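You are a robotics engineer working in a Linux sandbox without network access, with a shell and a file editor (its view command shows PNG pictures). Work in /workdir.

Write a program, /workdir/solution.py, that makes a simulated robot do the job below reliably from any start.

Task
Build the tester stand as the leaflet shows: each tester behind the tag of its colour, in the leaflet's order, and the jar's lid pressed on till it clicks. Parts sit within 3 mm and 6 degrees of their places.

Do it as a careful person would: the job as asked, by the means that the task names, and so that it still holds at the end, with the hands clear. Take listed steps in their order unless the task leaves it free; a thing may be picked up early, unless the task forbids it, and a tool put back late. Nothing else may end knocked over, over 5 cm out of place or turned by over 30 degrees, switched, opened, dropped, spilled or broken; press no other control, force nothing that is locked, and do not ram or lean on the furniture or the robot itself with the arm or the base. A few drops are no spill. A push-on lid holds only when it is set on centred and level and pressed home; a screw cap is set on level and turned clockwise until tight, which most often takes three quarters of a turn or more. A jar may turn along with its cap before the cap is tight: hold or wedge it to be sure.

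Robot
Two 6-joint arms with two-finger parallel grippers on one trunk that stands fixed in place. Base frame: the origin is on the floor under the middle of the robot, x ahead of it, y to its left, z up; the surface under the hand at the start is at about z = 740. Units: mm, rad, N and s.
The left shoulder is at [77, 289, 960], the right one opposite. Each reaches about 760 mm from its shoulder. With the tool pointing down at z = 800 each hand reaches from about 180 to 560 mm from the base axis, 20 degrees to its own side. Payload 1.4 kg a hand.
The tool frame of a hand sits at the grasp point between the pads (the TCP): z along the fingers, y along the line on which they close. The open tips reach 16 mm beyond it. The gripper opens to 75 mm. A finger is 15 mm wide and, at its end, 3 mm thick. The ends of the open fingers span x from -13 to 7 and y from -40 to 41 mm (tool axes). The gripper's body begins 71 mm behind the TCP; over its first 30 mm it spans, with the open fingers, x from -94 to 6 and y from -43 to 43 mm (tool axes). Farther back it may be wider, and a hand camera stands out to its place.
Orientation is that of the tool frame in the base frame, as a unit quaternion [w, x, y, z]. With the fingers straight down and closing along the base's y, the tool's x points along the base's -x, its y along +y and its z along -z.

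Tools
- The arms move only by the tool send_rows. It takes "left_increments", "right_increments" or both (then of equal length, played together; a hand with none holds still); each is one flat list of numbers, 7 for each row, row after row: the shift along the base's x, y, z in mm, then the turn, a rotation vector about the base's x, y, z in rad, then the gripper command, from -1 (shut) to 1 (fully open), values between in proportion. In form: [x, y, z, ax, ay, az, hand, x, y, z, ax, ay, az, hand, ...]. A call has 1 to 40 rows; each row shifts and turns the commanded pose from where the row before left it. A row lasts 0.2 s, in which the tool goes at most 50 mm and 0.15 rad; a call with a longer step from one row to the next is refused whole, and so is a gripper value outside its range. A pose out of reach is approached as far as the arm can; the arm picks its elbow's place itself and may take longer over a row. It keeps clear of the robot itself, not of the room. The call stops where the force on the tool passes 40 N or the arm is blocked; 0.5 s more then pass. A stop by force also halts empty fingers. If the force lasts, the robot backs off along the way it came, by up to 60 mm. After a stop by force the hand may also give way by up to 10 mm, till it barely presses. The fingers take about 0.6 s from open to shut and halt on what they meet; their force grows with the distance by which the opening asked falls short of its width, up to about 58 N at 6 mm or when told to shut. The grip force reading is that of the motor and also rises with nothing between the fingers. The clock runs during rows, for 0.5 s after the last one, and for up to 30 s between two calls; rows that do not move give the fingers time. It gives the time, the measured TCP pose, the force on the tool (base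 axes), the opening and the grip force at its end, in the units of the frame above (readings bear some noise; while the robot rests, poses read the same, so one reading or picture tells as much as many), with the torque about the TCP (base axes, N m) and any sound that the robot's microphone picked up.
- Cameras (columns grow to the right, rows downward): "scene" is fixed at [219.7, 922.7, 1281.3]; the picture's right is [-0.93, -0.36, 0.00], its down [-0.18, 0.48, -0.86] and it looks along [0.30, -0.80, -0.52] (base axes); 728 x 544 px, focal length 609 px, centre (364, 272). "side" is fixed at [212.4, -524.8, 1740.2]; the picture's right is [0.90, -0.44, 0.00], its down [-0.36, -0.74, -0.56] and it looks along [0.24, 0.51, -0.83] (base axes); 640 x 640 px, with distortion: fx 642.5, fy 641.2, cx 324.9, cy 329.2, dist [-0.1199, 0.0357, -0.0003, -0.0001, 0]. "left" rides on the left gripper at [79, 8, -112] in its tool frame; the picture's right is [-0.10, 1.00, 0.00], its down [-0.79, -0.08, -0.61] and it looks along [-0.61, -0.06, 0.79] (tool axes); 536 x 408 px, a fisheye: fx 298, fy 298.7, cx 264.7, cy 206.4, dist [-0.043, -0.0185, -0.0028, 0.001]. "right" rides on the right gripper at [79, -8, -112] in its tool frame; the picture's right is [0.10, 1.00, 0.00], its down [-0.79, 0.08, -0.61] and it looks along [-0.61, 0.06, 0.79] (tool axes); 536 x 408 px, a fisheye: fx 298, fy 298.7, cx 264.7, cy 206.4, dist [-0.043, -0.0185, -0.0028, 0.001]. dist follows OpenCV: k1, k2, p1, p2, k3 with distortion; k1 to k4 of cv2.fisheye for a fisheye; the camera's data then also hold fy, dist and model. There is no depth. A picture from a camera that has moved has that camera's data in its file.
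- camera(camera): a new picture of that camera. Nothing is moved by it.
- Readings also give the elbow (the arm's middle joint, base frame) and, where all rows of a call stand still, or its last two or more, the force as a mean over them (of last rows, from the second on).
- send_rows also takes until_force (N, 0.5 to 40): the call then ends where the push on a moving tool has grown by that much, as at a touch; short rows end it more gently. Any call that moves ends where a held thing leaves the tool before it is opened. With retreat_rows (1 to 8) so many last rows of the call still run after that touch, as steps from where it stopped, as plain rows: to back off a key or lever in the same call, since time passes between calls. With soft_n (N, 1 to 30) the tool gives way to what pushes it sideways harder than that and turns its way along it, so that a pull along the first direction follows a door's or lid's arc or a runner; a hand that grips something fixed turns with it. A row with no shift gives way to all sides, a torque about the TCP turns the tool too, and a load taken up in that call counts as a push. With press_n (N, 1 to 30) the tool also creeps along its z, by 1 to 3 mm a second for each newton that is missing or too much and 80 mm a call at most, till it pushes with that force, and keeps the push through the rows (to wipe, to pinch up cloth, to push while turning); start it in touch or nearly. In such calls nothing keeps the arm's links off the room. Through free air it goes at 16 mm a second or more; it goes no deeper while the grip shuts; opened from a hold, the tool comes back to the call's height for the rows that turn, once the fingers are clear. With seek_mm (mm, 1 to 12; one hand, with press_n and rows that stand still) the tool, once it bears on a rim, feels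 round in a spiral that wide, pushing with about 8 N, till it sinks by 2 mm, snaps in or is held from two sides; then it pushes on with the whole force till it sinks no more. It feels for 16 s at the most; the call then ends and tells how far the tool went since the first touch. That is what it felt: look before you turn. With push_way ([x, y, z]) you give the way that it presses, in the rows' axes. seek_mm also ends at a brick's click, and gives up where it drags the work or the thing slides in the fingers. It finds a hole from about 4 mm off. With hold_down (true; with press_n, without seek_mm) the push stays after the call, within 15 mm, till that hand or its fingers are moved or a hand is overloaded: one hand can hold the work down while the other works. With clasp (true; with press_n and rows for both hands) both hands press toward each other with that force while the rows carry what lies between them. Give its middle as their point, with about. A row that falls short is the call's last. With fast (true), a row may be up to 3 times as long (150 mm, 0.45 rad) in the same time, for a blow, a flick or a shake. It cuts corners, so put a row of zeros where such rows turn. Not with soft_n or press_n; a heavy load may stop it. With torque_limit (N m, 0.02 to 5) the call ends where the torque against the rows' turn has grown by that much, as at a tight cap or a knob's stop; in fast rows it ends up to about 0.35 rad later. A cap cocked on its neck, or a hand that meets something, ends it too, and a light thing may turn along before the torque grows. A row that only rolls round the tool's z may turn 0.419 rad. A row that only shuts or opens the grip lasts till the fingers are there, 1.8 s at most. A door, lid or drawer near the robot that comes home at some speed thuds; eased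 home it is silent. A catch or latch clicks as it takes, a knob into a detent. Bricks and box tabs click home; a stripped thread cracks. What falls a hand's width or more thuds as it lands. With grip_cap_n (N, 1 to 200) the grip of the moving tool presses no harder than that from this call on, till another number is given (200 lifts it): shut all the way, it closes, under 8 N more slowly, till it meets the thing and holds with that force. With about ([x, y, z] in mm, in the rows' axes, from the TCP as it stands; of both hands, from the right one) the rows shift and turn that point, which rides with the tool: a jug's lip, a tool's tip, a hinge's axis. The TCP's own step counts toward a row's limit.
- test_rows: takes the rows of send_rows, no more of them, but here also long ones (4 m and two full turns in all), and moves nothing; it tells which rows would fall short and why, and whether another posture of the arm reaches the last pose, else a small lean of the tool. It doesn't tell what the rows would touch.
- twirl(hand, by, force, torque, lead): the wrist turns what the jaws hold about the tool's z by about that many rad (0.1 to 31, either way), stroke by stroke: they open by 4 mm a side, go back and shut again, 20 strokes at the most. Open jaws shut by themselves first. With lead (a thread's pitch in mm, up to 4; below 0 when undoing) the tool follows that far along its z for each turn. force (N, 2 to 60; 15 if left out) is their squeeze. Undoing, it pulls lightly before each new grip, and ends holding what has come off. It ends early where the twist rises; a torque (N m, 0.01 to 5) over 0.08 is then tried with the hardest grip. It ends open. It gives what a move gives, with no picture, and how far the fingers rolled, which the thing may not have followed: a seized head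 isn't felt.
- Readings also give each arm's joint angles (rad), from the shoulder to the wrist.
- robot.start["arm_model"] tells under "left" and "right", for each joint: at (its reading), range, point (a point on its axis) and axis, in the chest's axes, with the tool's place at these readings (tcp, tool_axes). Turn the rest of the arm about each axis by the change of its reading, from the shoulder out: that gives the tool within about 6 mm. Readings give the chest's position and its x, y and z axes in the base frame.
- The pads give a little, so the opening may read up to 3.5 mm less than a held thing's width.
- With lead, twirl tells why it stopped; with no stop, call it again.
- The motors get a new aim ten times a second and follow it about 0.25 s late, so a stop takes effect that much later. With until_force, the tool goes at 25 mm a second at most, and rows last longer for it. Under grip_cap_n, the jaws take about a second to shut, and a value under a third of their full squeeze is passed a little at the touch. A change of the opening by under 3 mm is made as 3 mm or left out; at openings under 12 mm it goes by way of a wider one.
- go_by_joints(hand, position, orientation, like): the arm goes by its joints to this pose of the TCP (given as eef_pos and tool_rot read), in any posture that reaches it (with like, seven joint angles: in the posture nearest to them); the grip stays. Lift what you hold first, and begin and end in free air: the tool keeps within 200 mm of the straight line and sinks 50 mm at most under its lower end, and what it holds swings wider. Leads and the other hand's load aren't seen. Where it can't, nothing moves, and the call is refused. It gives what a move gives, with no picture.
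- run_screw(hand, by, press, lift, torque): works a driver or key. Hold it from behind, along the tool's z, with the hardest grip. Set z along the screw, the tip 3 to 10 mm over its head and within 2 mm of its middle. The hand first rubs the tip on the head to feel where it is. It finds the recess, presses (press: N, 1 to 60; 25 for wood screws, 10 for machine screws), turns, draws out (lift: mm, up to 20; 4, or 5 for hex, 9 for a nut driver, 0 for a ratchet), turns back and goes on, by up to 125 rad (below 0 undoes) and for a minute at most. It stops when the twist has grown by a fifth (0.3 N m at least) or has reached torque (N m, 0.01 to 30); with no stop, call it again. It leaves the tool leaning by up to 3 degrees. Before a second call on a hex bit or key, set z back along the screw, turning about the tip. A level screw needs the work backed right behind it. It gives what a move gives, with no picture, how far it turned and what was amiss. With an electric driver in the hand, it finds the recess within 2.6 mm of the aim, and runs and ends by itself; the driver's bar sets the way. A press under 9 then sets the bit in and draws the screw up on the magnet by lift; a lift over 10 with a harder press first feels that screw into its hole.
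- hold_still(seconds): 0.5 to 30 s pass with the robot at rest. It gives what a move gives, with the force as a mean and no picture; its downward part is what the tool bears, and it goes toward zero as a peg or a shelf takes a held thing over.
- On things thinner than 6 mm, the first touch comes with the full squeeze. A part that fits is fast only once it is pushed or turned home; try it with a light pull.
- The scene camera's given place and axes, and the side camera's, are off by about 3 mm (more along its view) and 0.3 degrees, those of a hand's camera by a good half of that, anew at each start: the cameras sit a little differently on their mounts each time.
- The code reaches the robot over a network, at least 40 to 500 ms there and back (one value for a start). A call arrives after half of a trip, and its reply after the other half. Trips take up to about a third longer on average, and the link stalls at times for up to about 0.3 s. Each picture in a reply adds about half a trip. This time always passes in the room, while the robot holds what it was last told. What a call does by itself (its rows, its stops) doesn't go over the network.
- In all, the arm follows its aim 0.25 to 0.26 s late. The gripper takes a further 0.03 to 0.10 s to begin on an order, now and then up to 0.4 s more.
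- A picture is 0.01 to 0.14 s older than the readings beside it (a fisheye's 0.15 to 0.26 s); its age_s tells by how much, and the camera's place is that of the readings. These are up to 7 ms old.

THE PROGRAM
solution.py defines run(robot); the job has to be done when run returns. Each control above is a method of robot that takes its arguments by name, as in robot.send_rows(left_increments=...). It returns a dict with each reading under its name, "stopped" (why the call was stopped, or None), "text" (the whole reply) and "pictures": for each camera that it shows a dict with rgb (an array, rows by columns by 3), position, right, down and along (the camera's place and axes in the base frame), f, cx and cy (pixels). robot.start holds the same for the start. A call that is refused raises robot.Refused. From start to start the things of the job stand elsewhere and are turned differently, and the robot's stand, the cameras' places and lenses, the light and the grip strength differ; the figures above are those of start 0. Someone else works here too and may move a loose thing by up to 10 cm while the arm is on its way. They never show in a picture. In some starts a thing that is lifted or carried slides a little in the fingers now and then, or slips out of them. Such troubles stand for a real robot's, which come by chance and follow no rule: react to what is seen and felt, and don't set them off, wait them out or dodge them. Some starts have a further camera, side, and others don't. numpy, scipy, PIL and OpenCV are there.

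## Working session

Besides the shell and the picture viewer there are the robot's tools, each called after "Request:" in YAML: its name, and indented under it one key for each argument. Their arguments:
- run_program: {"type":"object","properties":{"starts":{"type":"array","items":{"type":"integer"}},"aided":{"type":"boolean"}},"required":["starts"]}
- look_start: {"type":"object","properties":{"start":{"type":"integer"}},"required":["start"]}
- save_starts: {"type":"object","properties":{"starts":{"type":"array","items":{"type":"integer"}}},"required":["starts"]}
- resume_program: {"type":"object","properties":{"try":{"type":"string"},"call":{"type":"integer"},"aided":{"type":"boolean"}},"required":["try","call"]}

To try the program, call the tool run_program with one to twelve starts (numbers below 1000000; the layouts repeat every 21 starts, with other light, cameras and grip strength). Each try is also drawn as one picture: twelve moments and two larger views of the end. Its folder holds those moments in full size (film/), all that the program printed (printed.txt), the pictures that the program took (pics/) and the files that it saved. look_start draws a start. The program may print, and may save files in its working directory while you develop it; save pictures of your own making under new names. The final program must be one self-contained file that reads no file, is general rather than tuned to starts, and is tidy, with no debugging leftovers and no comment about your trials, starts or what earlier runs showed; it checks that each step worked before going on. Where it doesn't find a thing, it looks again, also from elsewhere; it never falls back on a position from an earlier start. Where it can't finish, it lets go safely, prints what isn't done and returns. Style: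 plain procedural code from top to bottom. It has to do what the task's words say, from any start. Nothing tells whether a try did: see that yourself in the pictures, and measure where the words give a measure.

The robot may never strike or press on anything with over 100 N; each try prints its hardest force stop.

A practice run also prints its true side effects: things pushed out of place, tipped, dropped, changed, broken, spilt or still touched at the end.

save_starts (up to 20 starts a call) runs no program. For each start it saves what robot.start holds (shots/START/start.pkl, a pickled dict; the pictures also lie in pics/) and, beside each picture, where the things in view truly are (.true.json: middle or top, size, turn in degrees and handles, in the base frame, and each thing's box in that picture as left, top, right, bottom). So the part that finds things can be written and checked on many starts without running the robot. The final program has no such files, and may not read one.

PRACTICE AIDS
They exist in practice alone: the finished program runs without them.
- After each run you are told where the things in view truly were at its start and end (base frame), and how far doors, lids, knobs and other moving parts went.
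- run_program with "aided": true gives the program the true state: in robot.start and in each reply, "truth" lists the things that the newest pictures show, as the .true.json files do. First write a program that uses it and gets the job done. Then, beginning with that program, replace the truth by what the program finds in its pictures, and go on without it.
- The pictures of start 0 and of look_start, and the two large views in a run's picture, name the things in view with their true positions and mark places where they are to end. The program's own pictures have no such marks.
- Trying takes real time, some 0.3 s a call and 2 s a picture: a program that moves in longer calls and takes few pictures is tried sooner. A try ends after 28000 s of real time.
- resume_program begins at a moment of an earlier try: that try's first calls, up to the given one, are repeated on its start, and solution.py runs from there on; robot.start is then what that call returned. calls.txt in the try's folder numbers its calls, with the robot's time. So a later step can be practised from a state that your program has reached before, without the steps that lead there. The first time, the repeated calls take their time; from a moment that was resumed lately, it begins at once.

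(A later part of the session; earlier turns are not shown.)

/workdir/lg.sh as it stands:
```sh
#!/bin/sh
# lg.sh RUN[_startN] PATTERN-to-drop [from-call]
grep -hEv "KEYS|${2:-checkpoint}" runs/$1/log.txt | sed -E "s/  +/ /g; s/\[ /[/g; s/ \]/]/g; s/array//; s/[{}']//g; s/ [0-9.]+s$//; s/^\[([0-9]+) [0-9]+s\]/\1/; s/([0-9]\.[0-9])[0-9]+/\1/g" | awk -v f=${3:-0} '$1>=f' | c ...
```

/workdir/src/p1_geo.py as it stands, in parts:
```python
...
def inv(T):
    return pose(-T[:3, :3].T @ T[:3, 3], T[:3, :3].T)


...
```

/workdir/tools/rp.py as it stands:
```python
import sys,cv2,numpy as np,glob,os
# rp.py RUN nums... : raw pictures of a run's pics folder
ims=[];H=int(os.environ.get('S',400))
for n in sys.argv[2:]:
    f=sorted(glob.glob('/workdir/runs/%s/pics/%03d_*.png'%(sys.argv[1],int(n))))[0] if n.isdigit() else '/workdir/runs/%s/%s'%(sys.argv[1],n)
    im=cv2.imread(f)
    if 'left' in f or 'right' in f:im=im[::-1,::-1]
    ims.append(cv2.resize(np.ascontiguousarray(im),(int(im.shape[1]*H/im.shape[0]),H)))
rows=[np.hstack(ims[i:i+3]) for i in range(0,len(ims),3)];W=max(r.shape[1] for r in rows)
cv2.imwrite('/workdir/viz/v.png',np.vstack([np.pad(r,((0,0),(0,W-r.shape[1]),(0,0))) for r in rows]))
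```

View /workdir/viz/v.png

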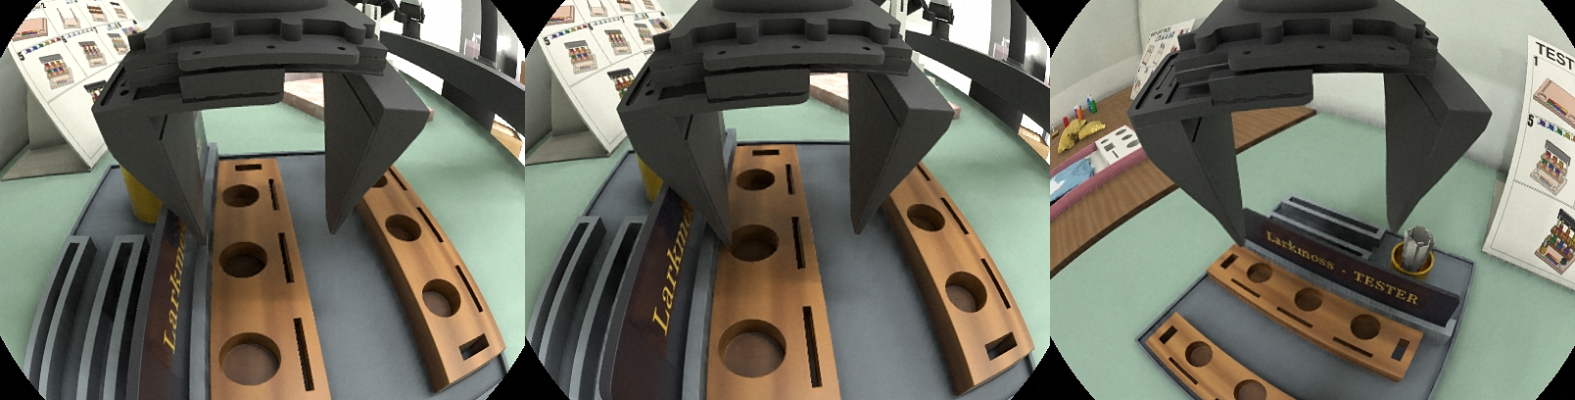

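```bash
cd /workdir && ls runs/037_start50/pics/*.png | xargs -n1 basename | sed 's/.png//; s/_left/l/; s/_right/r/' | tr '\n' ' '; echo; awk 'NR>=175 && NR<=235 {printf "%s:%s:%s ", $1,$2,substr($4,1,1)}' runs/037_start50/calls.txt; echo; ./lg.sh 038_start50 "checkpoint|watch|look" | grep -A12 "PICK left step" | head -50; cat runs/037_start50/pics/383_left.json | tr -d ' \n' | cut -c1-600
```

```text
000l 000r 000_scene 000_side 001_scene 002_scene 003_scene 006r 007r 010l 011_scene 012_scene 016l 020l 035l 038l 040l 054l 057l 059l 069l 072l 074l 087l 090l 092l 105l 107l 110l 122l 125l 127l 137l 140l 142l 153l 155l 167l 170l 173l 178l 186l 187r 189l 190r 200r 201l 204l 207l 212l 218l 219r 221l 222r 232r 233l 235l 238l 243l 250l 251r 253l 254r 265r 266l 268l 272l 277l 282l 284l 290l 295l 297l 302l 308l 310l 315l 320l 323l 326l 331l 333l 335l 341l 343l 348l 353l 355l 357l 363l 365l 370l 375l 378l 379l 383l 
175:397.3:c 176:398.8:s 177:399.9:s 178:401.0:s 179:403.1:s 180:403.5:c 181:406.5:s 182:407.9:s 183:410.1:s 184:416.4:s 185:416.9:c 186:418.1:c 187:420.9:s 188:421.2:c 189:422.6:c 190:424.5:s 191:425.6:s 192:426.7:s 193:431.6:s 194:433.3:s 195:434.8:s 196:436.5:s 197:438.8:s 198:439.1:c 199:440.2:c 200:447.4:s 201:447.8:c 202:450.9:s 203:452.1:s 204:452.5:c 205:454.9:s 206:456.0:s 207:457.1:s 208:458.8:s 209:459.2:c 210:462.5:s 211:464.0:s 212:466.1:s 213:469.1:s 214:476.1:s 215:476.6:c 216:477.8:c 217:480.4:s 218:480.8:c 219:481.9:c 220:483.6:s 221:484.7:s 222:485.8:s 223:490.7:s 224:497.3:s 225:499.0:s 226:500.5:s 227:502.2:s 228:504.5:s 229:504.9:c 230:506.0:c 231:512.7:s 232:513.1:c 233:516.1:s 234:517.5:s 235:517.9:c 
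263 PICK left step 1 [0. 0. 19.] 15.0 48 0.0
265 guess step 1 [505. 424. 754.] 0.0 -94.0 0.8 349 489
265 guess step 1 [506. 428. 758.] 1.0 85.0 0.4 351 491
268 guess step 1 [505. 424. 754.] 0.0 -94.0 0.8 397 496
268 guess step 1 [505. 425. 757.] 1.0 85.0 0.5 390 489
274 shut [0.0 0.1 -1.5 0. 0.1 -0.0] 47.9
279 inhand [0.3 0. 0.0 -0.0 -0.0 0.1]
280 inhand [0.0 -0.0 -0.0 -0.1 -0.0 0.]
282 inhand [-0.0 0. 0.0 -0.0 0. 0.]
286 aimed [0.5 -0.7 1.4 -0.1 -0.2 -0.0]
287 pressed [-1.7 0.2 7.2 0.0 0.1 -0.1] 7.5
288 wiggled [1.9 -0.9 0.6 -0.4 -0.6 -0.1] 2.1
290 relaxed [1.8 -0.5 0.4 -0.6 -0.5 0.0]
--
294 PICK left step 2 [0. 0. 19.] 15.0 48 0.0
296 guess step 2 [429. 430. 755.] 1.0 -94.0 0.8 382 481
296 guess step 2 [429. 428. 752.] 2.0 85.0 0.3 385 458
299 guess step 2 [429. 429. 754.] 0.0 -94.0 0.8 390 489
299 guess step 2 [429. 428. 754.] 1.0 86.0 0.4 391 486
305 shut [-0.1 -0.4 -3.7 -0.1 -0.2 -0.1] 47.9
309 inhand [0.1 -0.0 0.2 -0.0 -0.2 0.0]
310 inhand [-0.0 -0.0 0.0 -0.1 0. -0.]
312 inhand [-0. -0. -0. 0.0 0. 0.]
316 aimed [1.0 -0.5 3.0 0.2 -0.4 -0.0]
317 pressed [-0.8 -0.0 -0.6 -0.0 0.0 -0.0] -0.4
319 relaxed [-0.2 -0.6 -0.1 -0.1 -0.0 -0.0]
323 DONE step 2 [-0.2 0.6 0.0 -0.0 -0.0 -0.0] lean 0.2 (([-0.2, 1.2 , 0. , -0.]), 0)
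{"position":[441.2,522.7,874.3],"right":[0.9907,-0.1322,-0.0313],"down":[-0.0855,-0.7864,0.6118],"along":[-0.1056,-0.6034,-0.7904],"f":298.0,"cx":264.7,"cy":206.4,"fy":298.7,"dist":[-0.043,-0.0185,-0.0028,0.001],"model":"fisheye","age_s":0.174}
```

```bash
cd /workdir && cat src/p5_find.py
```

```text
# ---------------------------------------------------------- finding things

STOCK = {
    'left tray': {'side 1': (-55, 45, 90), 'side 2': (-55, 88, 90), 'board': (0, 0, 0)},
    'right tray': {
        'tester purple': (-70, 0, 0), 'tester red': (0, 0, 0), 'tester green': (70, 0, 0),
        'tester orange': (-70, 60, 0), 'tester yellow': (0, 60, 0), 'tester blue': (70, 60, 0),
        'tag red': (-70, -114, 0), 'tag green': (0, -114, 0), 'tag orange': (70, -114, 0),
        'tag yellow': (-70, -154, 0), 'tag purple': (0, -154, 0), 'tag blue': (70, -154, 0)}}
SOCKET_FLOOR, TRAY_FLOOR = 8.0, 6.0
ROUND, PLATES = ('tester', 'cup', 'jar', 'lid'), ('side', 'board', 'tag')
LEANS = dict(step=[35, -35, 90, -90, 150, 180], tester=[70, 90, 110], cup=[90], jar=[90], lid=[25])


def kind_of(name):
    return name.split()[0]


def declare_things():
    """Makes a node for each thing; none of them is found yet."""
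    for name in ('right tray', 'left tray', 'plinth', 'jar', 'lid', 'cup', 'step 1', 'step 2'):
        put(name, None, shift(z=TABLE), on_surface(1, 1))
        NODES[name].update(lost=True, seen=False)
    for tray, parts in STOCK.items():
        for name, (x, y, yaw) in parts.items():
            put(name, tray, shift(x, y, SOCKET_FLOOR) @ turn(z=yaw), spread(0.4, 0.4, 0.2, 0.3, 0.3, 0.3), True)


def map_cells(points):
    """The columns and rows of points on a map of the table with 2 mm to a cell."""
    return np.clip((points[..., :2] + (0, 560)) / 2, 0, (499, 639)).astype(np.int32)


def map_values(field, points):
    cells = map_cells(points)
    return field[cells[..., 1], cells[..., 0]]


def relief(name):
    """A map of the height of all that stands on the table, but for one thing."""
    heights = np.full((640, 500), TABLE, np.float32)
    solids = [apply(W, skin(solid)) for form, W in on_table(name) for solid in form['solids']]
    for points in sorted(solids, key=lambda points: points[:, 2].max()):
        cv2.fillConvexPoly(heights, cv2.convexHull(map_cells(points)), points[:, 2].max())
    return heights


def resting(name, posture, spots, heights):
    """Shifts that bring a thing in some posture to rest on the heights at these spots."""
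    points = apply(posture, NODES[name]['shape']['skin'])
    return np.c_[spots, (map_values(heights, spots[:, None] + points[:, :2]) - points[:, 2]).max(1)]


def over(name, points, margin=0.0):
    """Which points of the table lie under a thing."""
    local, form = apply(inv(where(name)), np.c_[points, np.full(len(points), TABLE)]), NODES[name]['shape']
    return ((local > form['low'] - margin) & (local < form['high'] + margin))[:, :2].all(1)


def may_have_fallen(name):
    return NODES[name]['seen'] and name not in ('plinth', *STOCK)


def floor_under(points, name):
    """What a thing would be on at these points: a tray, the plinth, the table (None), or 'taken'."""
    floors, fallen = np.where(points[:, 0] < LEAFLET, None, 'taken'), may_have_fallen(name)
    for thing in [thing for thing in things() if name not in lineage(thing) and lineage(thing)[-1] not in HANDS]:
        if thing in STOCK or (thing == 'plinth' and fallen):
            floors[over(thing, points) & (floors != 'taken')] = 'taken' if name in ('plinth', *STOCK) else thing
        elif not fallen or kind_of(thing) == kind_of(name) or 'plinth' not in lineage(thing):
            floors[over(thing, points, 0 if fallen else 10)] = 'taken'
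    return floors


def alone(name, floor):
    """The scenery with nothing but a thing on its floor."""
    return {key: (NODES[key]['shape'], where(key)) for key in family(name) + [floor] * (floor in things())}


def breadth(name):
    """Turns the x axis into the one that a part topples about, and y into the way in which it falls."""
    return turn(z=0 if kind_of(name) in ('board', 'tag', 'step') else 90)


def postures(name):
    """The ways in which a thing may rest, about its middle. Those that look alike stay as they were."""
    kind, leans = kind_of(name), [0]
    if may_have_fallen(name):
        leans += [20, 45, 70, 90, -20, -45, -70, -90] if kind in PLATES else LEANS[kind]
    yaws = np.arange(-180, 180, 5 if NODES[name]['shape']['high'][0] > 100 else 10)
    if name in STOCK or kind in ('board', 'tag'):
        yaws = np.arange(-120, -59, 5) if name in STOCK else yaw_of(where(name)) + yaws[abs(yaws) < 90]
    return [turn(z=yaw) @ breadth(name) @ turn(x=lean) @ inv(breadth(name)) @ shift(z=-middle_of(name)[2])
            for lean in leans for yaw in (yaws if lean or kind not in ROUND else [0])]


def tint_of(pic):
    """By how much (log) the colours of a picture differ from the paints."""
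    C, pixels = where(pic['node']), RNG.random((800, 2)) * pic['rgb'].shape[1::-1]
    depth, colour, _ = cast(scenery().values(), C[:3, 3], sight_line(pic, pixels) @ C[:3, :3].T)
    known = in_picture(pic, pixels) & (depth > 150) & (colour != PAINT['wall']).any(1)
    change = log_colour(colours_at(pic, 1.5, pixels)) - log_colour(colour)
    return np.median(np.vstack([change[known], np.zeros(3)]), 0)


def unexplained(pic):
    """A mask of the pixels that show none of the known parts."""
    mask, to_camera = np.ones(pic['rgb'].shape[:2], np.uint8), inv(where(pic['node']))
    for form, W in on_table('plinth', *STOCK):
        for points in (apply(to_camera @ W, skin(solid)) for solid in form['solids']):
            if (points[:, 2] > 0.3 * norm(points)).all():
                cv2.fillConvexPoly(mask, cv2.convexHull(project(pic, points).astype(np.int32)), 0)
    return mask


def paint_scores(pic, name, moves, tint, mask):
    """How well the colours of a thing's faces fit (up to 1) when it is shifted by each of the moves."""
    C, form, W = where(pic['node']), NODES[name]['shape'], where(name)
    rays = unit(apply(W, RNG.uniform(form['low'], form['high'], (40, 3))) - C[:3, 3])
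    depth, colour, item = cast([(form, W)], C[:3, 3], rays)
    pixels = project(pic, ((depth[:, None] * rays)[item == 0] + moves[:, None]) @ C[:3, :3])
    change = log_colour(colours_at(pic, 1.5, pixels)) - log_colour(colour[item == 0]) - tint
    shade = change.mean(-1, keepdims=True)
    column, row = np.clip(pixels.astype(int), 0, np.subtract(mask.shape[::-1], 1)).transpose(2, 0, 1)
    likeness = np.exp(-norm(shade / 0.7) ** 2 - norm((change - shade) / 0.35) ** 2) * mask[row, column]
    return likeness.sum(1) / max(1, (item == 0).sum())


def guesses(pic, name, centre, reach, heights):
    """Likely poses of a thing within a box, best first, by a coarse match of its edges and colours."""
    form, C, tint, mask = NODES[name]['shape'], where(pic['node']), tint_of(pic), unexplained(pic)
    step = np.clip(norm(form['high'] - form['low']) / 28, 3.5, 9)
    grid = np.meshgrid(*(np.arange(c - r, c + r + 1, step) for c, r in zip(centre, reach)))
    grid = np.stack(grid, -1).reshape(-1, 2)
    floors, rays = floor_under(grid, name), np.c_[grid, map_values(heights, grid) + 15] - C[:3, 3]
    shown = in_picture(pic, project(pic, rays @ C[:3, :3]), -30) & (unit(rays) @ C[:3, 2] > 0.4) & (floors != 'taken')
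    if kind_of(name) in ROUND:
        shown &= cast(scenery().values(), C[:3, 3], unit(rays))[0] > norm(rays) - 20
    tiles = (grid - grid[0]) // (0.4 * np.median(norm(rays))) @ [1, 100] + 0.5 * floors.astype(bool)
    memory, found, ways = remember(), [], postures(name)
    for tile, posture in itertools.product(np.unique(tiles[shown]), ways):
        mine = shown & (tiles == tile)
        spots = resting(name, posture, grid[mine], heights)
        middle = spots[norm(spots - spots.mean(0)).argmin()]
        NODES[name].update(parent=None, T=pose(middle) @ posture, lost=False)
        s = edge_samples(dict(pic, wide=True), family(name), alone(name, floors[mine][0]), 4.0)
        if len(s['item']) >= 8:
            s = subset(s, np.argsort(-s['sure'] * RNG.random(len(s['sure'])))[:90])
            points = (apply(inv(C), s['point']) + ((spots - middle) @ C[:3, :3])[:, None]).astype(np.float32)
            pixels = project(pic, points)
            blur = float(np.clip(round(0.7 * step * pic['f'] / norm(middle - C[:3, 3])), 1.5, 7))
            score = edge_scores(pic, s, pixels, blur) * in_picture(pic, pixels).mean(1)
            top = np.argsort(-score)[:100 if may_have_fallen(name) else 12]
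            if may_have_fallen(name):
                lofty = np.clip((spots[top, 2] - TABLE - 25) / 150, 0, 0.25)
                score[top] *= (1 - lofty) * min(1, s['sure'].sum() / 25) ** 0.5
                score[top] *= 0.3 + paint_scores(pic, name, spots[top] - middle, tint, mask)
            found += [(score[k], pose(spots[k]) @ posture) for k in top if score[k] > 0.25]
    restore(memory)
    best = []
    for _, W in sorted(found, key=lambda guess: -guess[0])[:2000]:
        if len(best) < 6 + len(ways) / 40 and all(max(np.divide(apart(W, V), (3 * step, 20))) > 1 for V in best):
            best.append(W)
    return best


def try_guess(pic, name, W, cov=None):
    """Fits a thing from a guess, and leaves the filter as it was.

    The outcome tells how well it fits, how sure the find is, the pose with its spread, and the filter's state.
    """
    memory, outcome, fallen = remember(), dict(share=0.0, sure=0.0), may_have_fallen(name)
    doubt = spread(6, 6, 6, 8, 8, 6) if fallen else on_surface(6, 4)
    for _ in range(2 if cov is None else 1):
        restore(memory)
        floor = holder_of(name) or floor_under(apply(W, [middle_of(name)])[:, :2], name)[0]
        if floor == 'taken':
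            return outcome
        put(name, floor, inv(where(floor)) @ W, in_own_frame(name, W, doubt) if cov is None else cov + np.eye(6) * 1e-4)
        NODES[name].update(lost=False, seen=True)
        share, W = fit(pic, family(name), 0.3), where(name)
        if share < 0.3:
            break
    points = skin_of(name)
    afloat = floor not in HANDS and (points[:, 2] - map_values(relief(name), points)).min() > 12
    share *= points[:, 2].min() > TABLE - 8 and not afloat
    shown = len(edge_samples(pic, family(name), scenery())['item'])
    whole = len(edge_samples(dict(pic, wide=True), family(name), alone(name, floor))['item'])
    states = NODES[name]['states']
    needed = max(0.65 * whole, 50 if cov is None or not fallen else 28)
    outcome.update(share=share, sure=share * min(1, shown / needed), edges=shown,
                   pose=W, cov=BELIEF['cov'][states, states], state=remember())
    restore(memory)
    log('   guess', name, apply(W, middle_of(name)).round(), np.degrees(np.arccos(0.999999 * W[2, 2])).round(), yaw_of(W).round(), round(share, 2), shown, whole)
    return outcome


def turn_if_reversed(pic, name):
    """A step or the plinth looks nearly the same when turned round; this keeps the better way."""
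    if kind_of(name) not in ('plinth', 'step') or (inv(where(name)) @ where(pic['node']))[2, 3] < 50:
        return False
    ahead, reverse = (try_guess(pic, name, where(name) @ turn(z=yaw)) for yaw in (0, 180))
    if reverse['sure'] > max(ahead['sure'], 0.6):
        restore(reverse['state'])
    return reverse['sure'] > max(ahead['sure'], 0.6)


def merit_of(outcome):
    return outcome['share'] * outcome['edges'] ** 0.15


def accept(pic, name, outcomes):
    sound = [outcome for outcome in outcomes if outcome['sure'] > 0.78]
    if sound:
        restore(max(sound, key=merit_of)['state'])
        turn_if_reversed(pic, name)


def hunting_grounds(name):
    """The middle and the half size of the parts of the table where a thing is looked for, in turn."""
    x, y, *reach = {'right tray': (590, -220, 100, 170), 'left tray': (560, 420, 100, 170),
                    'plinth': (500, 100, 130, 180)}.get(name, (420, 380, 190, 200))
    if name not in ('plinth', *STOCK) and kind_of(name) != 'step':
        tray = 'left tray' if name == 'cup' or name in STOCK['left tray'] else 'right tray'
        (x, y), reach = where(tray)[:2, 3], (170, 150)
    grounds = [(*where(name)[:2, 3], 140, 140)] * NODES[name]['seen'] + [(x, y, *reach)]
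    grounds += [(480, band, 280, 220) for band in sorted((-320, 80, 480), key=lambda band: abs(band - y))]
    return np.reshape(grounds, (-1, 2, 2))


def look_at_spot(spot, half, stay):
    camera = min(HANDS, key=lambda hand: norm(spot - ARM[hand]['base']) + 1000 * bool(held(hand)))
    watch(camera, spot + list(itertools.product((-half, 0, half), (-half, 0, half), [0])), stay=stay, slant=1.2)
    return look(camera)


def search(pic, name, centre, reach, checked):
    """Searches a picture for a lost thing. A doubtful find, or one that may have fallen, needs a second look."""
    heights, outcomes = cv2.erode(relief(name), np.ones((5, 5))), []
    for W in [where(name)] * NODES[name]['seen'] + guesses(pic, name, centre, reach, heights):
        outcomes.append(try_guess(pic, name, W))
        if outcomes[-1]['sure'] > 0.88 and not may_have_fallen(name):
            break
    if not may_have_fallen(name):
        accept(pic, name, outcomes)
    hints = sorted((outcome for outcome in outcomes if outcome['share'] > 0.64), key=lambda hint: -merit_of(hint))
    spots = [apply(hint['pose'], middle_of(name)) for hint in hints]
    for spot in spots[:2]:
        if NODES[name]['lost'] and sum(norm(spot - earlier) < 15 for earlier in checked) < 2:
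            checked.append(spot)
            pic = look_at_spot(spot, 45, -1)
            accept(pic, name, [try_guess(pic, name, hint['pose'], hint['cov']) for hint in hints])


def find(name):
    """Looks for a lost thing with the fixed cameras, and with a hand's from several places."""
    for hand in HANDS:
        room = gap(arm_balls(hand, joints(hand)), unknown())
        if room < 15:
            glide(hand, shift(z=25 - room) @ where(hand))
    views, checked = [(0, 0), *ROBOT['fixed'], (-0.6, -0.4), (0.3, 0.6), (0.3, -0.6)], []
    if kind_of(name) not in ROUND and not may_have_fallen(name):
        views.sort(key=lambda view: view not in ROBOT['fixed'])
    for (centre, reach), view in itertools.product(hunting_grounds(name), views):
        if view in ROBOT['fixed']:
            pic = look(view)
        else:
            pic = look_at_spot(np.r_[centre + view * reach, TABLE + 15], 90, -1 if any(view) else 0.03)
        search(pic, name, centre, reach, checked)
        if not NODES[name]['lost']:
            return


def find_lost(*needed):
    """Finds these things and what they stand on, where they are lost."""
    for name in [link for name in needed for link in lineage(name)[::-1]]:
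        if NODES[name]['lost']:
            find(name)
        if NODES[name]['lost']:
            raise Trouble(f'the {name} cannot be found')


def expect(camera, name):
    """Looks at a thing; if it, or what it stands on, is not where it was, that counts as lost."""
    pic, root = look(camera, name, SHIFTS), lineage(name)[-1]
    if turn_if_reversed(pic, name):
        raise Trouble(f'the {name} lies the other way round')
    if UNSEEN < pic['share'][name] < 0.5:
        NODES[root if root in pic['astray'] else name]['lost'] = root not in HANDS
        raise Trouble(f'the {name} is not where it was')
```

```bash
cd /workdir && cat > tools/t48.py <<'E'
import sys,json,glob,numpy as np
from scipy.spatial.transform import Rotation as Ro
np.set_printoptions(precision=1,suppress=True)
def P(f):
    d=json.load(open(f));T=np.eye(4);T[:3,:3]=np.array([d['right'],d['down'],d['along']]).T;T[:3,3]=d['position'];return T
run=sys.argv[1]
for n in sys.argv[2:]:
    f=glob.glob('/workdir/runs/%s/pics/%03d_*.json'%(run,int(n)))[0];s=1 if 'left' in f else -1
    B=np.eye(4);B[:3,:3]=np.array([[-0.10*s,1,0],[-0.79,-0.08*s,-0.61],[-0.61,-0.06*s,0.79]]).T;B[:3,3]=79,8*s,-112
    T=P(f)@np.linalg.inv(B);print(n,f[-9:-5],T[:3,3],'z',(T[:3,2]*100),'y',(T[:3,1]*100))
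E
python tools/t48.py 037_start50 243 277 295 308 320 331 341 353 363 383; ls runs/038_start50/pics/*.png | xargs -n1 basename | sed 's/.png//; s/_left/l/; s/_right/r/' | tr '\n' ' ' | cut -c400-800; python tools/rp.py 037_start50 243 272 277 282 295 308
```

```text
243 left [502.8 420.4 762.3] z [ -6.  -25.7 -96.6] y [99.3 -4.1 -4.9]
277 left [425.1 423.5 762. ] z [ -5.5 -26.1 -96.6] y [99.3 -3.8 -4.5]
295 left [424.7 446.  810.7] z [  -3.3   -0.4 -100.1] y [99.4 -3.8 -3.1]
308 left [422.7 433.  808.3] z [ -6.1 -25.2 -96.8] y [99.3 -3.8 -5.1]
320 left [425.3 430.6 810.5] z [ -5.  -26.1 -96.6] y [99.3 -4.  -3.9]
331 left [425.5 445.7 811.2] z [  -3.4    0.4 -100.1] y [99.4 -3.7 -3.2]
341 left [425.8 445.8 810.6] z [  -3.1    0.5 -100.1] y [99.4 -3.3 -3. ]
353 left [425.7 444.1 808.5] z [  -3.4   -0.1 -100.1] y [99.4 -4.  -3.3]
363 left [430.3 447.9 812.6] z [  -2.5    0.8 -100.2] y [99.4 -3.  -2.4]
383 left [427.  444.6 762.2] z [  -3.3    0.3 -100.1] y [99.4 -3.3 -3.1]
304l 307l 313l 319l 320r 322l 323r 334r 335l 337l 340l 346l 351l 352r 354l 355r 365r 366l 368l 369l 372l 374l 381l 382r 384l 386r 394r 395l 397r 400r 403r 411r 413r 414l 423l 424r 426r 429r 433r 439r 441r 442l 451l 452r 455r 458r 463r 468r 470r 471l 481l 482r 484r 487r 490r 495r 497r 498r 499l 509l 510r 512r 515r 518r 523r 525r 526r 527l 537l 538r 540r 543r 548r 553r 555r 556r 557l 566l 567r 570r 5
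```

View /workdir/viz/v.png

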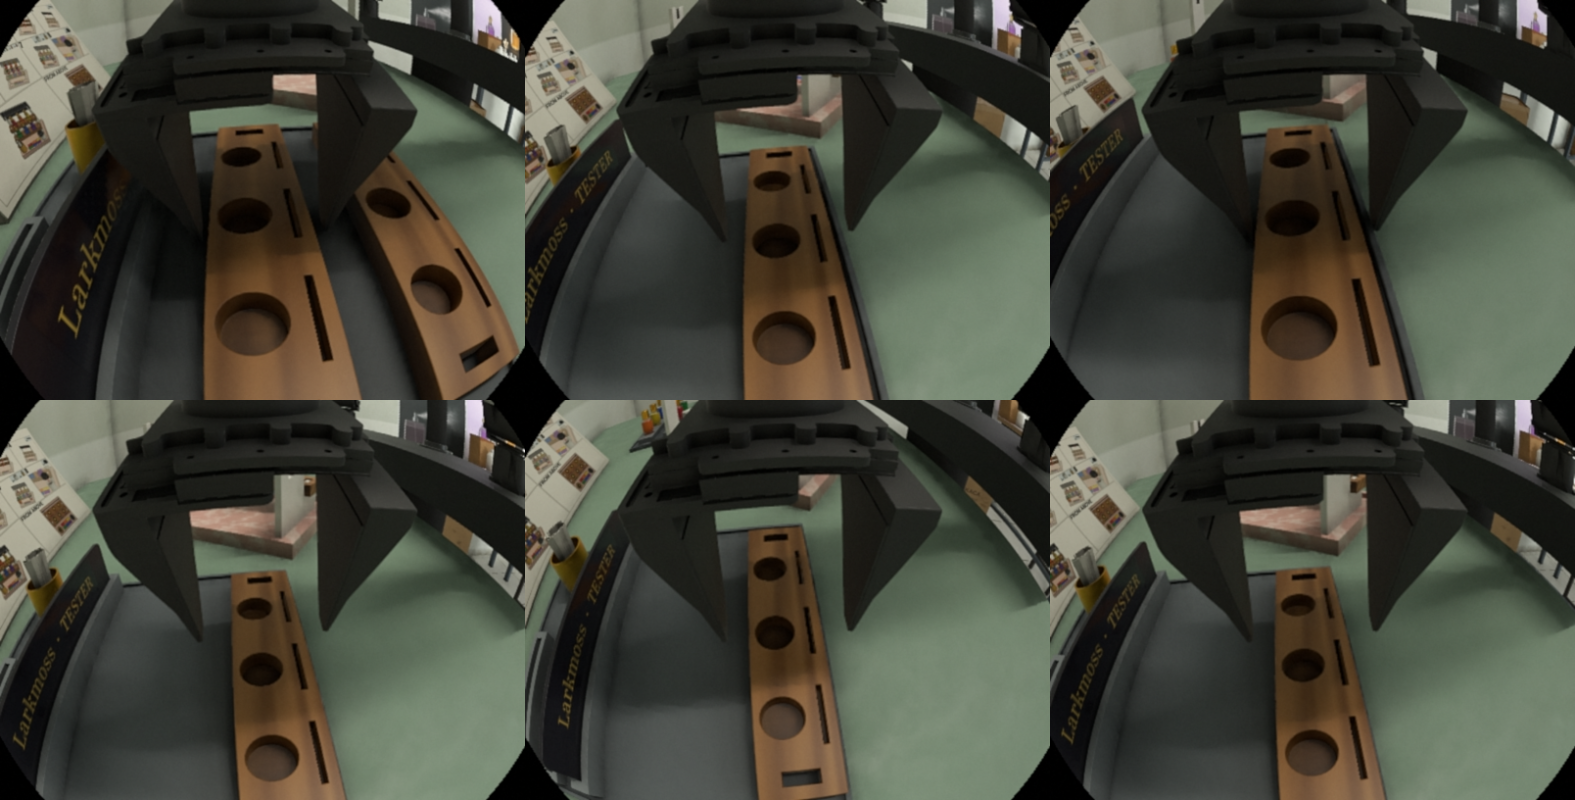

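```bash
cd /workdir && cat > solution.py <<'E'
def run(robot):
    s=robot.start
    print(s['left_opening'],s['left_grip_force'],s['left_eef_pos'])
E
ls runs/037_start51/pics/*.png | xargs -n1 basename | sed 's/.png//; s/_left/l/; s/_right/r/' | awk '{n=$0+0; if(n>400&&n<480)printf "%s ",$0}'; echo;  awk 'NR>=400 && NR<=470 {printf "%s:%s:%s ", $1,$2,substr($4,1,1)}' runs/037_start51/calls.txt; echo; ./lg.sh 038_start51 "checkpoint|watch" | grep -A22 "PICK right tester red"
```

```text
402r 405r 409r 415r 416r 419r 420l 427l 428r 430r 433r 436r 443r 444r 446r 447r 448l 456r 457r 460r 461r 462l 469r 470r 472r 473r 474l 
400:643.2:s 401:649.5:s 402:649.6:c 403:649.7:c 404:652.0:s 405:652.1:c 406:652.2:c 407:653.0:c 408:654.7:s 409:655.5:s 410:660.1:s 411:665.2:s 412:666.5:s 413:668.0:s 414:669.2:s 415:669.3:c 416:669.5:c 417:671.4:s 418:671.5:c 419:671.7:c 420:672.3:c 421:673.8:s 422:678.4:s 423:683.5:s 424:684.7:s 425:685.9:s 426:687.1:s 427:687.2:c 428:687.6:c 429:689.7:s 430:689.8:c 431:690.0:c 432:690.7:c 433:692.2:s 434:696.8:s 435:701.9:s 436:706.9:s 437:712.0:s 438:713.2:s 439:714.4:s 440:716.3:s 441:716.4:c 442:718.5:s 443:718.6:c 444:718.8:c 445:719.5:c 446:721.0:s 447:721.8:s 448:722.6:s 449:727.3:s 450:732.3:s 451:737.4:s 452:738.6:s 453:739.8:s 454:741.0:s 455:741.1:c 456:741.3:c 457:743.4:s 458:743.5:c 459:743.7:c 460:744.4:c 461:745.9:s 462:750.6:s 463:755.7:s 464:760.7:s 465:765.8:s 466:767.0:s 467:768.2:s 468:769.4:s 469:769.5:c 470:769.7:c 
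384 PICK right tester red [0.1 -2.9 69.3] 40.0 18 0.0
386 look right right tray: 0.8, tester red: 0.9
389 look right right tray: 0.8, tester red: 0.9
395 look right right tray: 0.8, tester red: 0.8
396 shut [-0.2 0.0 -0.4 -0.2 -0.1 -0.0] 17.0
401 look right plinth: 0.8, left tray: 0.9, tester red: 0.9
401 inhand [0.9 -4.5 0.1 -2.0 -1.1 0.3]
404 look right plinth: 0.9, left tray: 0.9, tester red: 0.9
404 inhand [0.3 -0.6 0.1 -0.0 -0.2 0.0]
405 look left plinth: 0.7, left tray: 0.8, right tray: 0.8, tester red: 0.8
408 aimed [-0.8 1.1 0.4 0.1 0.1 0.]
409 pressed [-1.9 -4.3 -1.6 -0.8 0.0 0.3] -1.5
411 relaxed [0.4 -1.3 0.0 0.3 -0. 0.0]
414 look left plinth: 0.7, left tray: 0.9, right tray: 0.8, tester red: 0.8
416 look right plinth: 0.8, left tray: 0.9, tester red: 0.8
416 DONE tester red [0.0 0.0 -0.0 -0.9 0.2 5.2] lean 0.5 (([0.0, 0.2, 0. , -6.]), 0)
416 ease 10.0
416 PICK right tester orange [0.5 -2.9 67.6] 50.0 18 0.0
418 look right right tray: 0.8, tester orange: 0.9
421 look right right tray: 0.8, tester orange: 0.8
424 look right right tray: 0.8, tester orange: 0.9
425 shut [-1.2 -0.6 -0.6 -0.0 0.2 0.5] 17.3
429 look right plinth: 0.9, left tray: 0.9, tester orange: 0.8
```

Request:
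resume_program:
  try: "037_start50"
  call: 242

```text
start 50: the program ran to its end; ended at 534 s after 0 calls; force stops 0; side effects: ts left is still touched; picture: runs/039_start50/film.png
truly, at the start (base frame, mm): pink stone plinth middle [536.0, 120.0, 750.0], turned 100.0 degrees; stepped side middle [617.0, 469.0, 825.0], turned -4.0 degrees; stepped side middle [660.0, 466.0, 825.0], turned -4.0 degrees; wooden step middle [430.0, 427.0, 754.0], turned -94.0 degrees; wooden step middle [506.0, 422.0, 754.0], turned -94.0 degrees; name board middle [568.0, 417.0, 778.0], turned -94.0 degrees; red scent tag middle [476.0, -118.0, 763.0], turned -91.0 degrees; red tester middle [589.0, -190.0, 784.0], turned -91.0 degrees; orange scent tag middle [474.0, -257.0, 763.0], turned -91.0 degrees; orange tester middle [650.0, -121.0, 784.0], turned -91.0 degrees; yellow scent tag middle [436.0, -117.0, 763.0], turned -91.0 degrees; yellow tester middle [649.0, -191.0, 784.0], turned -91.0 degrees; green scent tag middle [475.0, -188.0, 763.0], turned -91.0 degrees; green tester middle [588.0, -259.0, 784.0], turned -91.0 degrees; blue scent tag middle [434.0, -257.0, 763.0], turned -91.0 degrees; blue tester middle [648.0, -261.0, 784.0], turned -91.0 degrees
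truly, at the end (base frame, mm): pink stone plinth middle [409.0, 123.0, 750.0], turned -36.0 degrees; stepped side middle [503.0, 90.0, 825.0], turned -36.0 degrees; stepped side middle [350.0, 202.0, 825.0], turned -36.0 degrees; wooden step middle [425.0, 427.0, 754.0], turned -94.0 degrees; wooden step middle [406.0, 118.0, 798.0], turned -36.0 degrees; name board middle [568.0, 417.0, 778.0], turned -94.0 degrees; red scent tag middle [476.0, -118.0, 763.0], turned -91.0 degrees; red tester middle [589.0, -190.0, 784.0], turned -91.0 degrees; orange scent tag middle [474.0, -257.0, 763.0], turned -91.0 degrees; orange tester middle [650.0, -121.0, 784.0], turned -91.0 degrees; yellow scent tag middle [436.0, -117.0, 763.0], turned -91.0 degrees; yellow tester middle [649.0, -191.0, 784.0], turned -91.0 degrees; green scent tag middle [475.0, -188.0, 763.0], turned -91.0 degrees; green tester middle [588.0, -259.0, 784.0], turned -91.0 degrees; blue scent tag middle [434.0, -257.0, 763.0], turned -91.0 degrees; blue tester middle [648.0, -261.0, 784.0], turned -91.0 degrees
62.5 0.1 [420.2, 423.1, 763.2]
```

```bash
cd /workdir && awk 'NR>=235 && NR<=245 {printf "%s:%s:%s ", $1,$2,substr($4,1,1)}' runs/037_start50/calls.txt; echo; python tools/t48.py 037_start51 436 443 444 447 456 457 461 470 473;  python tools/rp.py 037_start51 436 443 444 447 448 456
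```

```text
235:517.9:c 236:520.5:s 237:521.6:s 238:522.7:s 239:524.4:s 240:524.7:c 241:531.7:s 242:533.4:s 243:535.6:s 244:537.1:s 245:537.5:c 
436 ight [ 573.7 -274.5  824.7] z [ 79.3   7.4 -60.8] y [-8.2 99.1  1. ]
443 ight [373.4 119.8 952.3] z [ 52.6  71.8 -46. ] y [-80.2  58.9  -0.1]
444 ight [373.4 119.8 952.3] z [ 52.6  71.8 -46. ] y [-80.2  58.9  -0.1]
447 ight [375.2 122.4 930.5] z [ 53.8  74.4 -40.2] y [-80.3  58.7   0.8]
456 ight [373.5 116.8 953.4] z [ 55.2  77.6 -31.1] y [-80.5  58.5   2.5]
457 ight [373.5 116.8 953.4] z [ 55.2  77.6 -31.1] y [-80.5  58.5   2.5]
461 ight [374.  117.5 931.2] z [ 55.8  77.3 -31. ] y [-80.2  58.9   2. ]
470 ight [371.7 118.1 955.2] z [ 55.4  77.3 -31.5] y [-80.4  58.6   2. ]
473 ight [374.5 118.6 931.3] z [ 55.3  77.2 -31.9] y [-80.3  58.7   2.2]
```

Request:
resume_program:
  try: "037_start50"
  call: 241

```text
start 50: the program ran to its end; ended at 532 s after 0 calls; force stops 0; side effects: ts left is still touched; ts tread is still touched; picture: runs/040_start50/film.png
truly, at the start (base frame, mm): pink stone plinth middle [536.0, 120.0, 750.0], turned 100.0 degrees; stepped side middle [617.0, 469.0, 825.0], turned -4.0 degrees; stepped side middle [660.0, 466.0, 825.0], turned -4.0 degrees; wooden step middle [430.0, 427.0, 754.0], turned -94.0 degrees; wooden step middle [506.0, 422.0, 754.0], turned -94.0 degrees; name board middle [568.0, 417.0, 778.0], turned -94.0 degrees; red scent tag middle [476.0, -118.0, 763.0], turned -91.0 degrees; red tester middle [589.0, -190.0, 784.0], turned -91.0 degrees; orange scent tag middle [474.0, -257.0, 763.0], turned -91.0 degrees; orange tester middle [650.0, -121.0, 784.0], turned -91.0 degrees; yellow scent tag middle [436.0, -117.0, 763.0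], turned -91.0 degrees; yellow tester middle [649.0, -191.0, 784.0], turned -91.0 degrees; green scent tag middle [475.0, -188.0, 763.0], turned -91.0 degrees; green tester middle [588.0, -259.0, 784.0], turned -91.0 degrees; blue scent tag middle [434.0, -257.0, 763.0], turned -91.0 degrees; blue tester middle [648.0, -261.0, 784.0], turned -91.0 degrees
truly, at the end (base frame, mm): pink stone plinth middle [409.0, 123.0, 750.0], turned -36.0 degrees; stepped side middle [503.0, 90.0, 825.0], turned -36.0 degrees; stepped side middle [350.0, 202.0, 825.0], turned -36.0 degrees; wooden step middle [425.0, 427.0, 754.0], turned -94.0 degrees; wooden step middle [406.0, 118.0, 798.0], turned -36.0 degrees; name board middle [568.0, 417.0, 778.0], turned -94.0 degrees; red scent tag middle [476.0, -118.0, 763.0], turned -91.0 degrees; red tester middle [589.0, -190.0, 784.0], turned -91.0 degrees; orange scent tag middle [474.0, -257.0, 763.0], turned -91.0 degrees; orange tester middle [650.0, -121.0, 784.0], turned -91.0 degrees; yellow scent tag middle [436.0, -117.0, 763.0], turned -91.0 degrees; yellow tester middle [649.0, -191.0, 784.0], turned -91.0 degrees; green scent tag middle [475.0, -188.0, 763.0], turned -91.0 degrees; green tester middle [588.0, -259.0, 784.0], turned -91.0 degrees; blue scent tag middle [434.0, -257.0, 763.0], turned -91.0 degrees; blue tester middle [648.0, -261.0, 784.0], turned -91.0 degrees
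51.6 14.6 [420.9, 423.2, 762.9]
```

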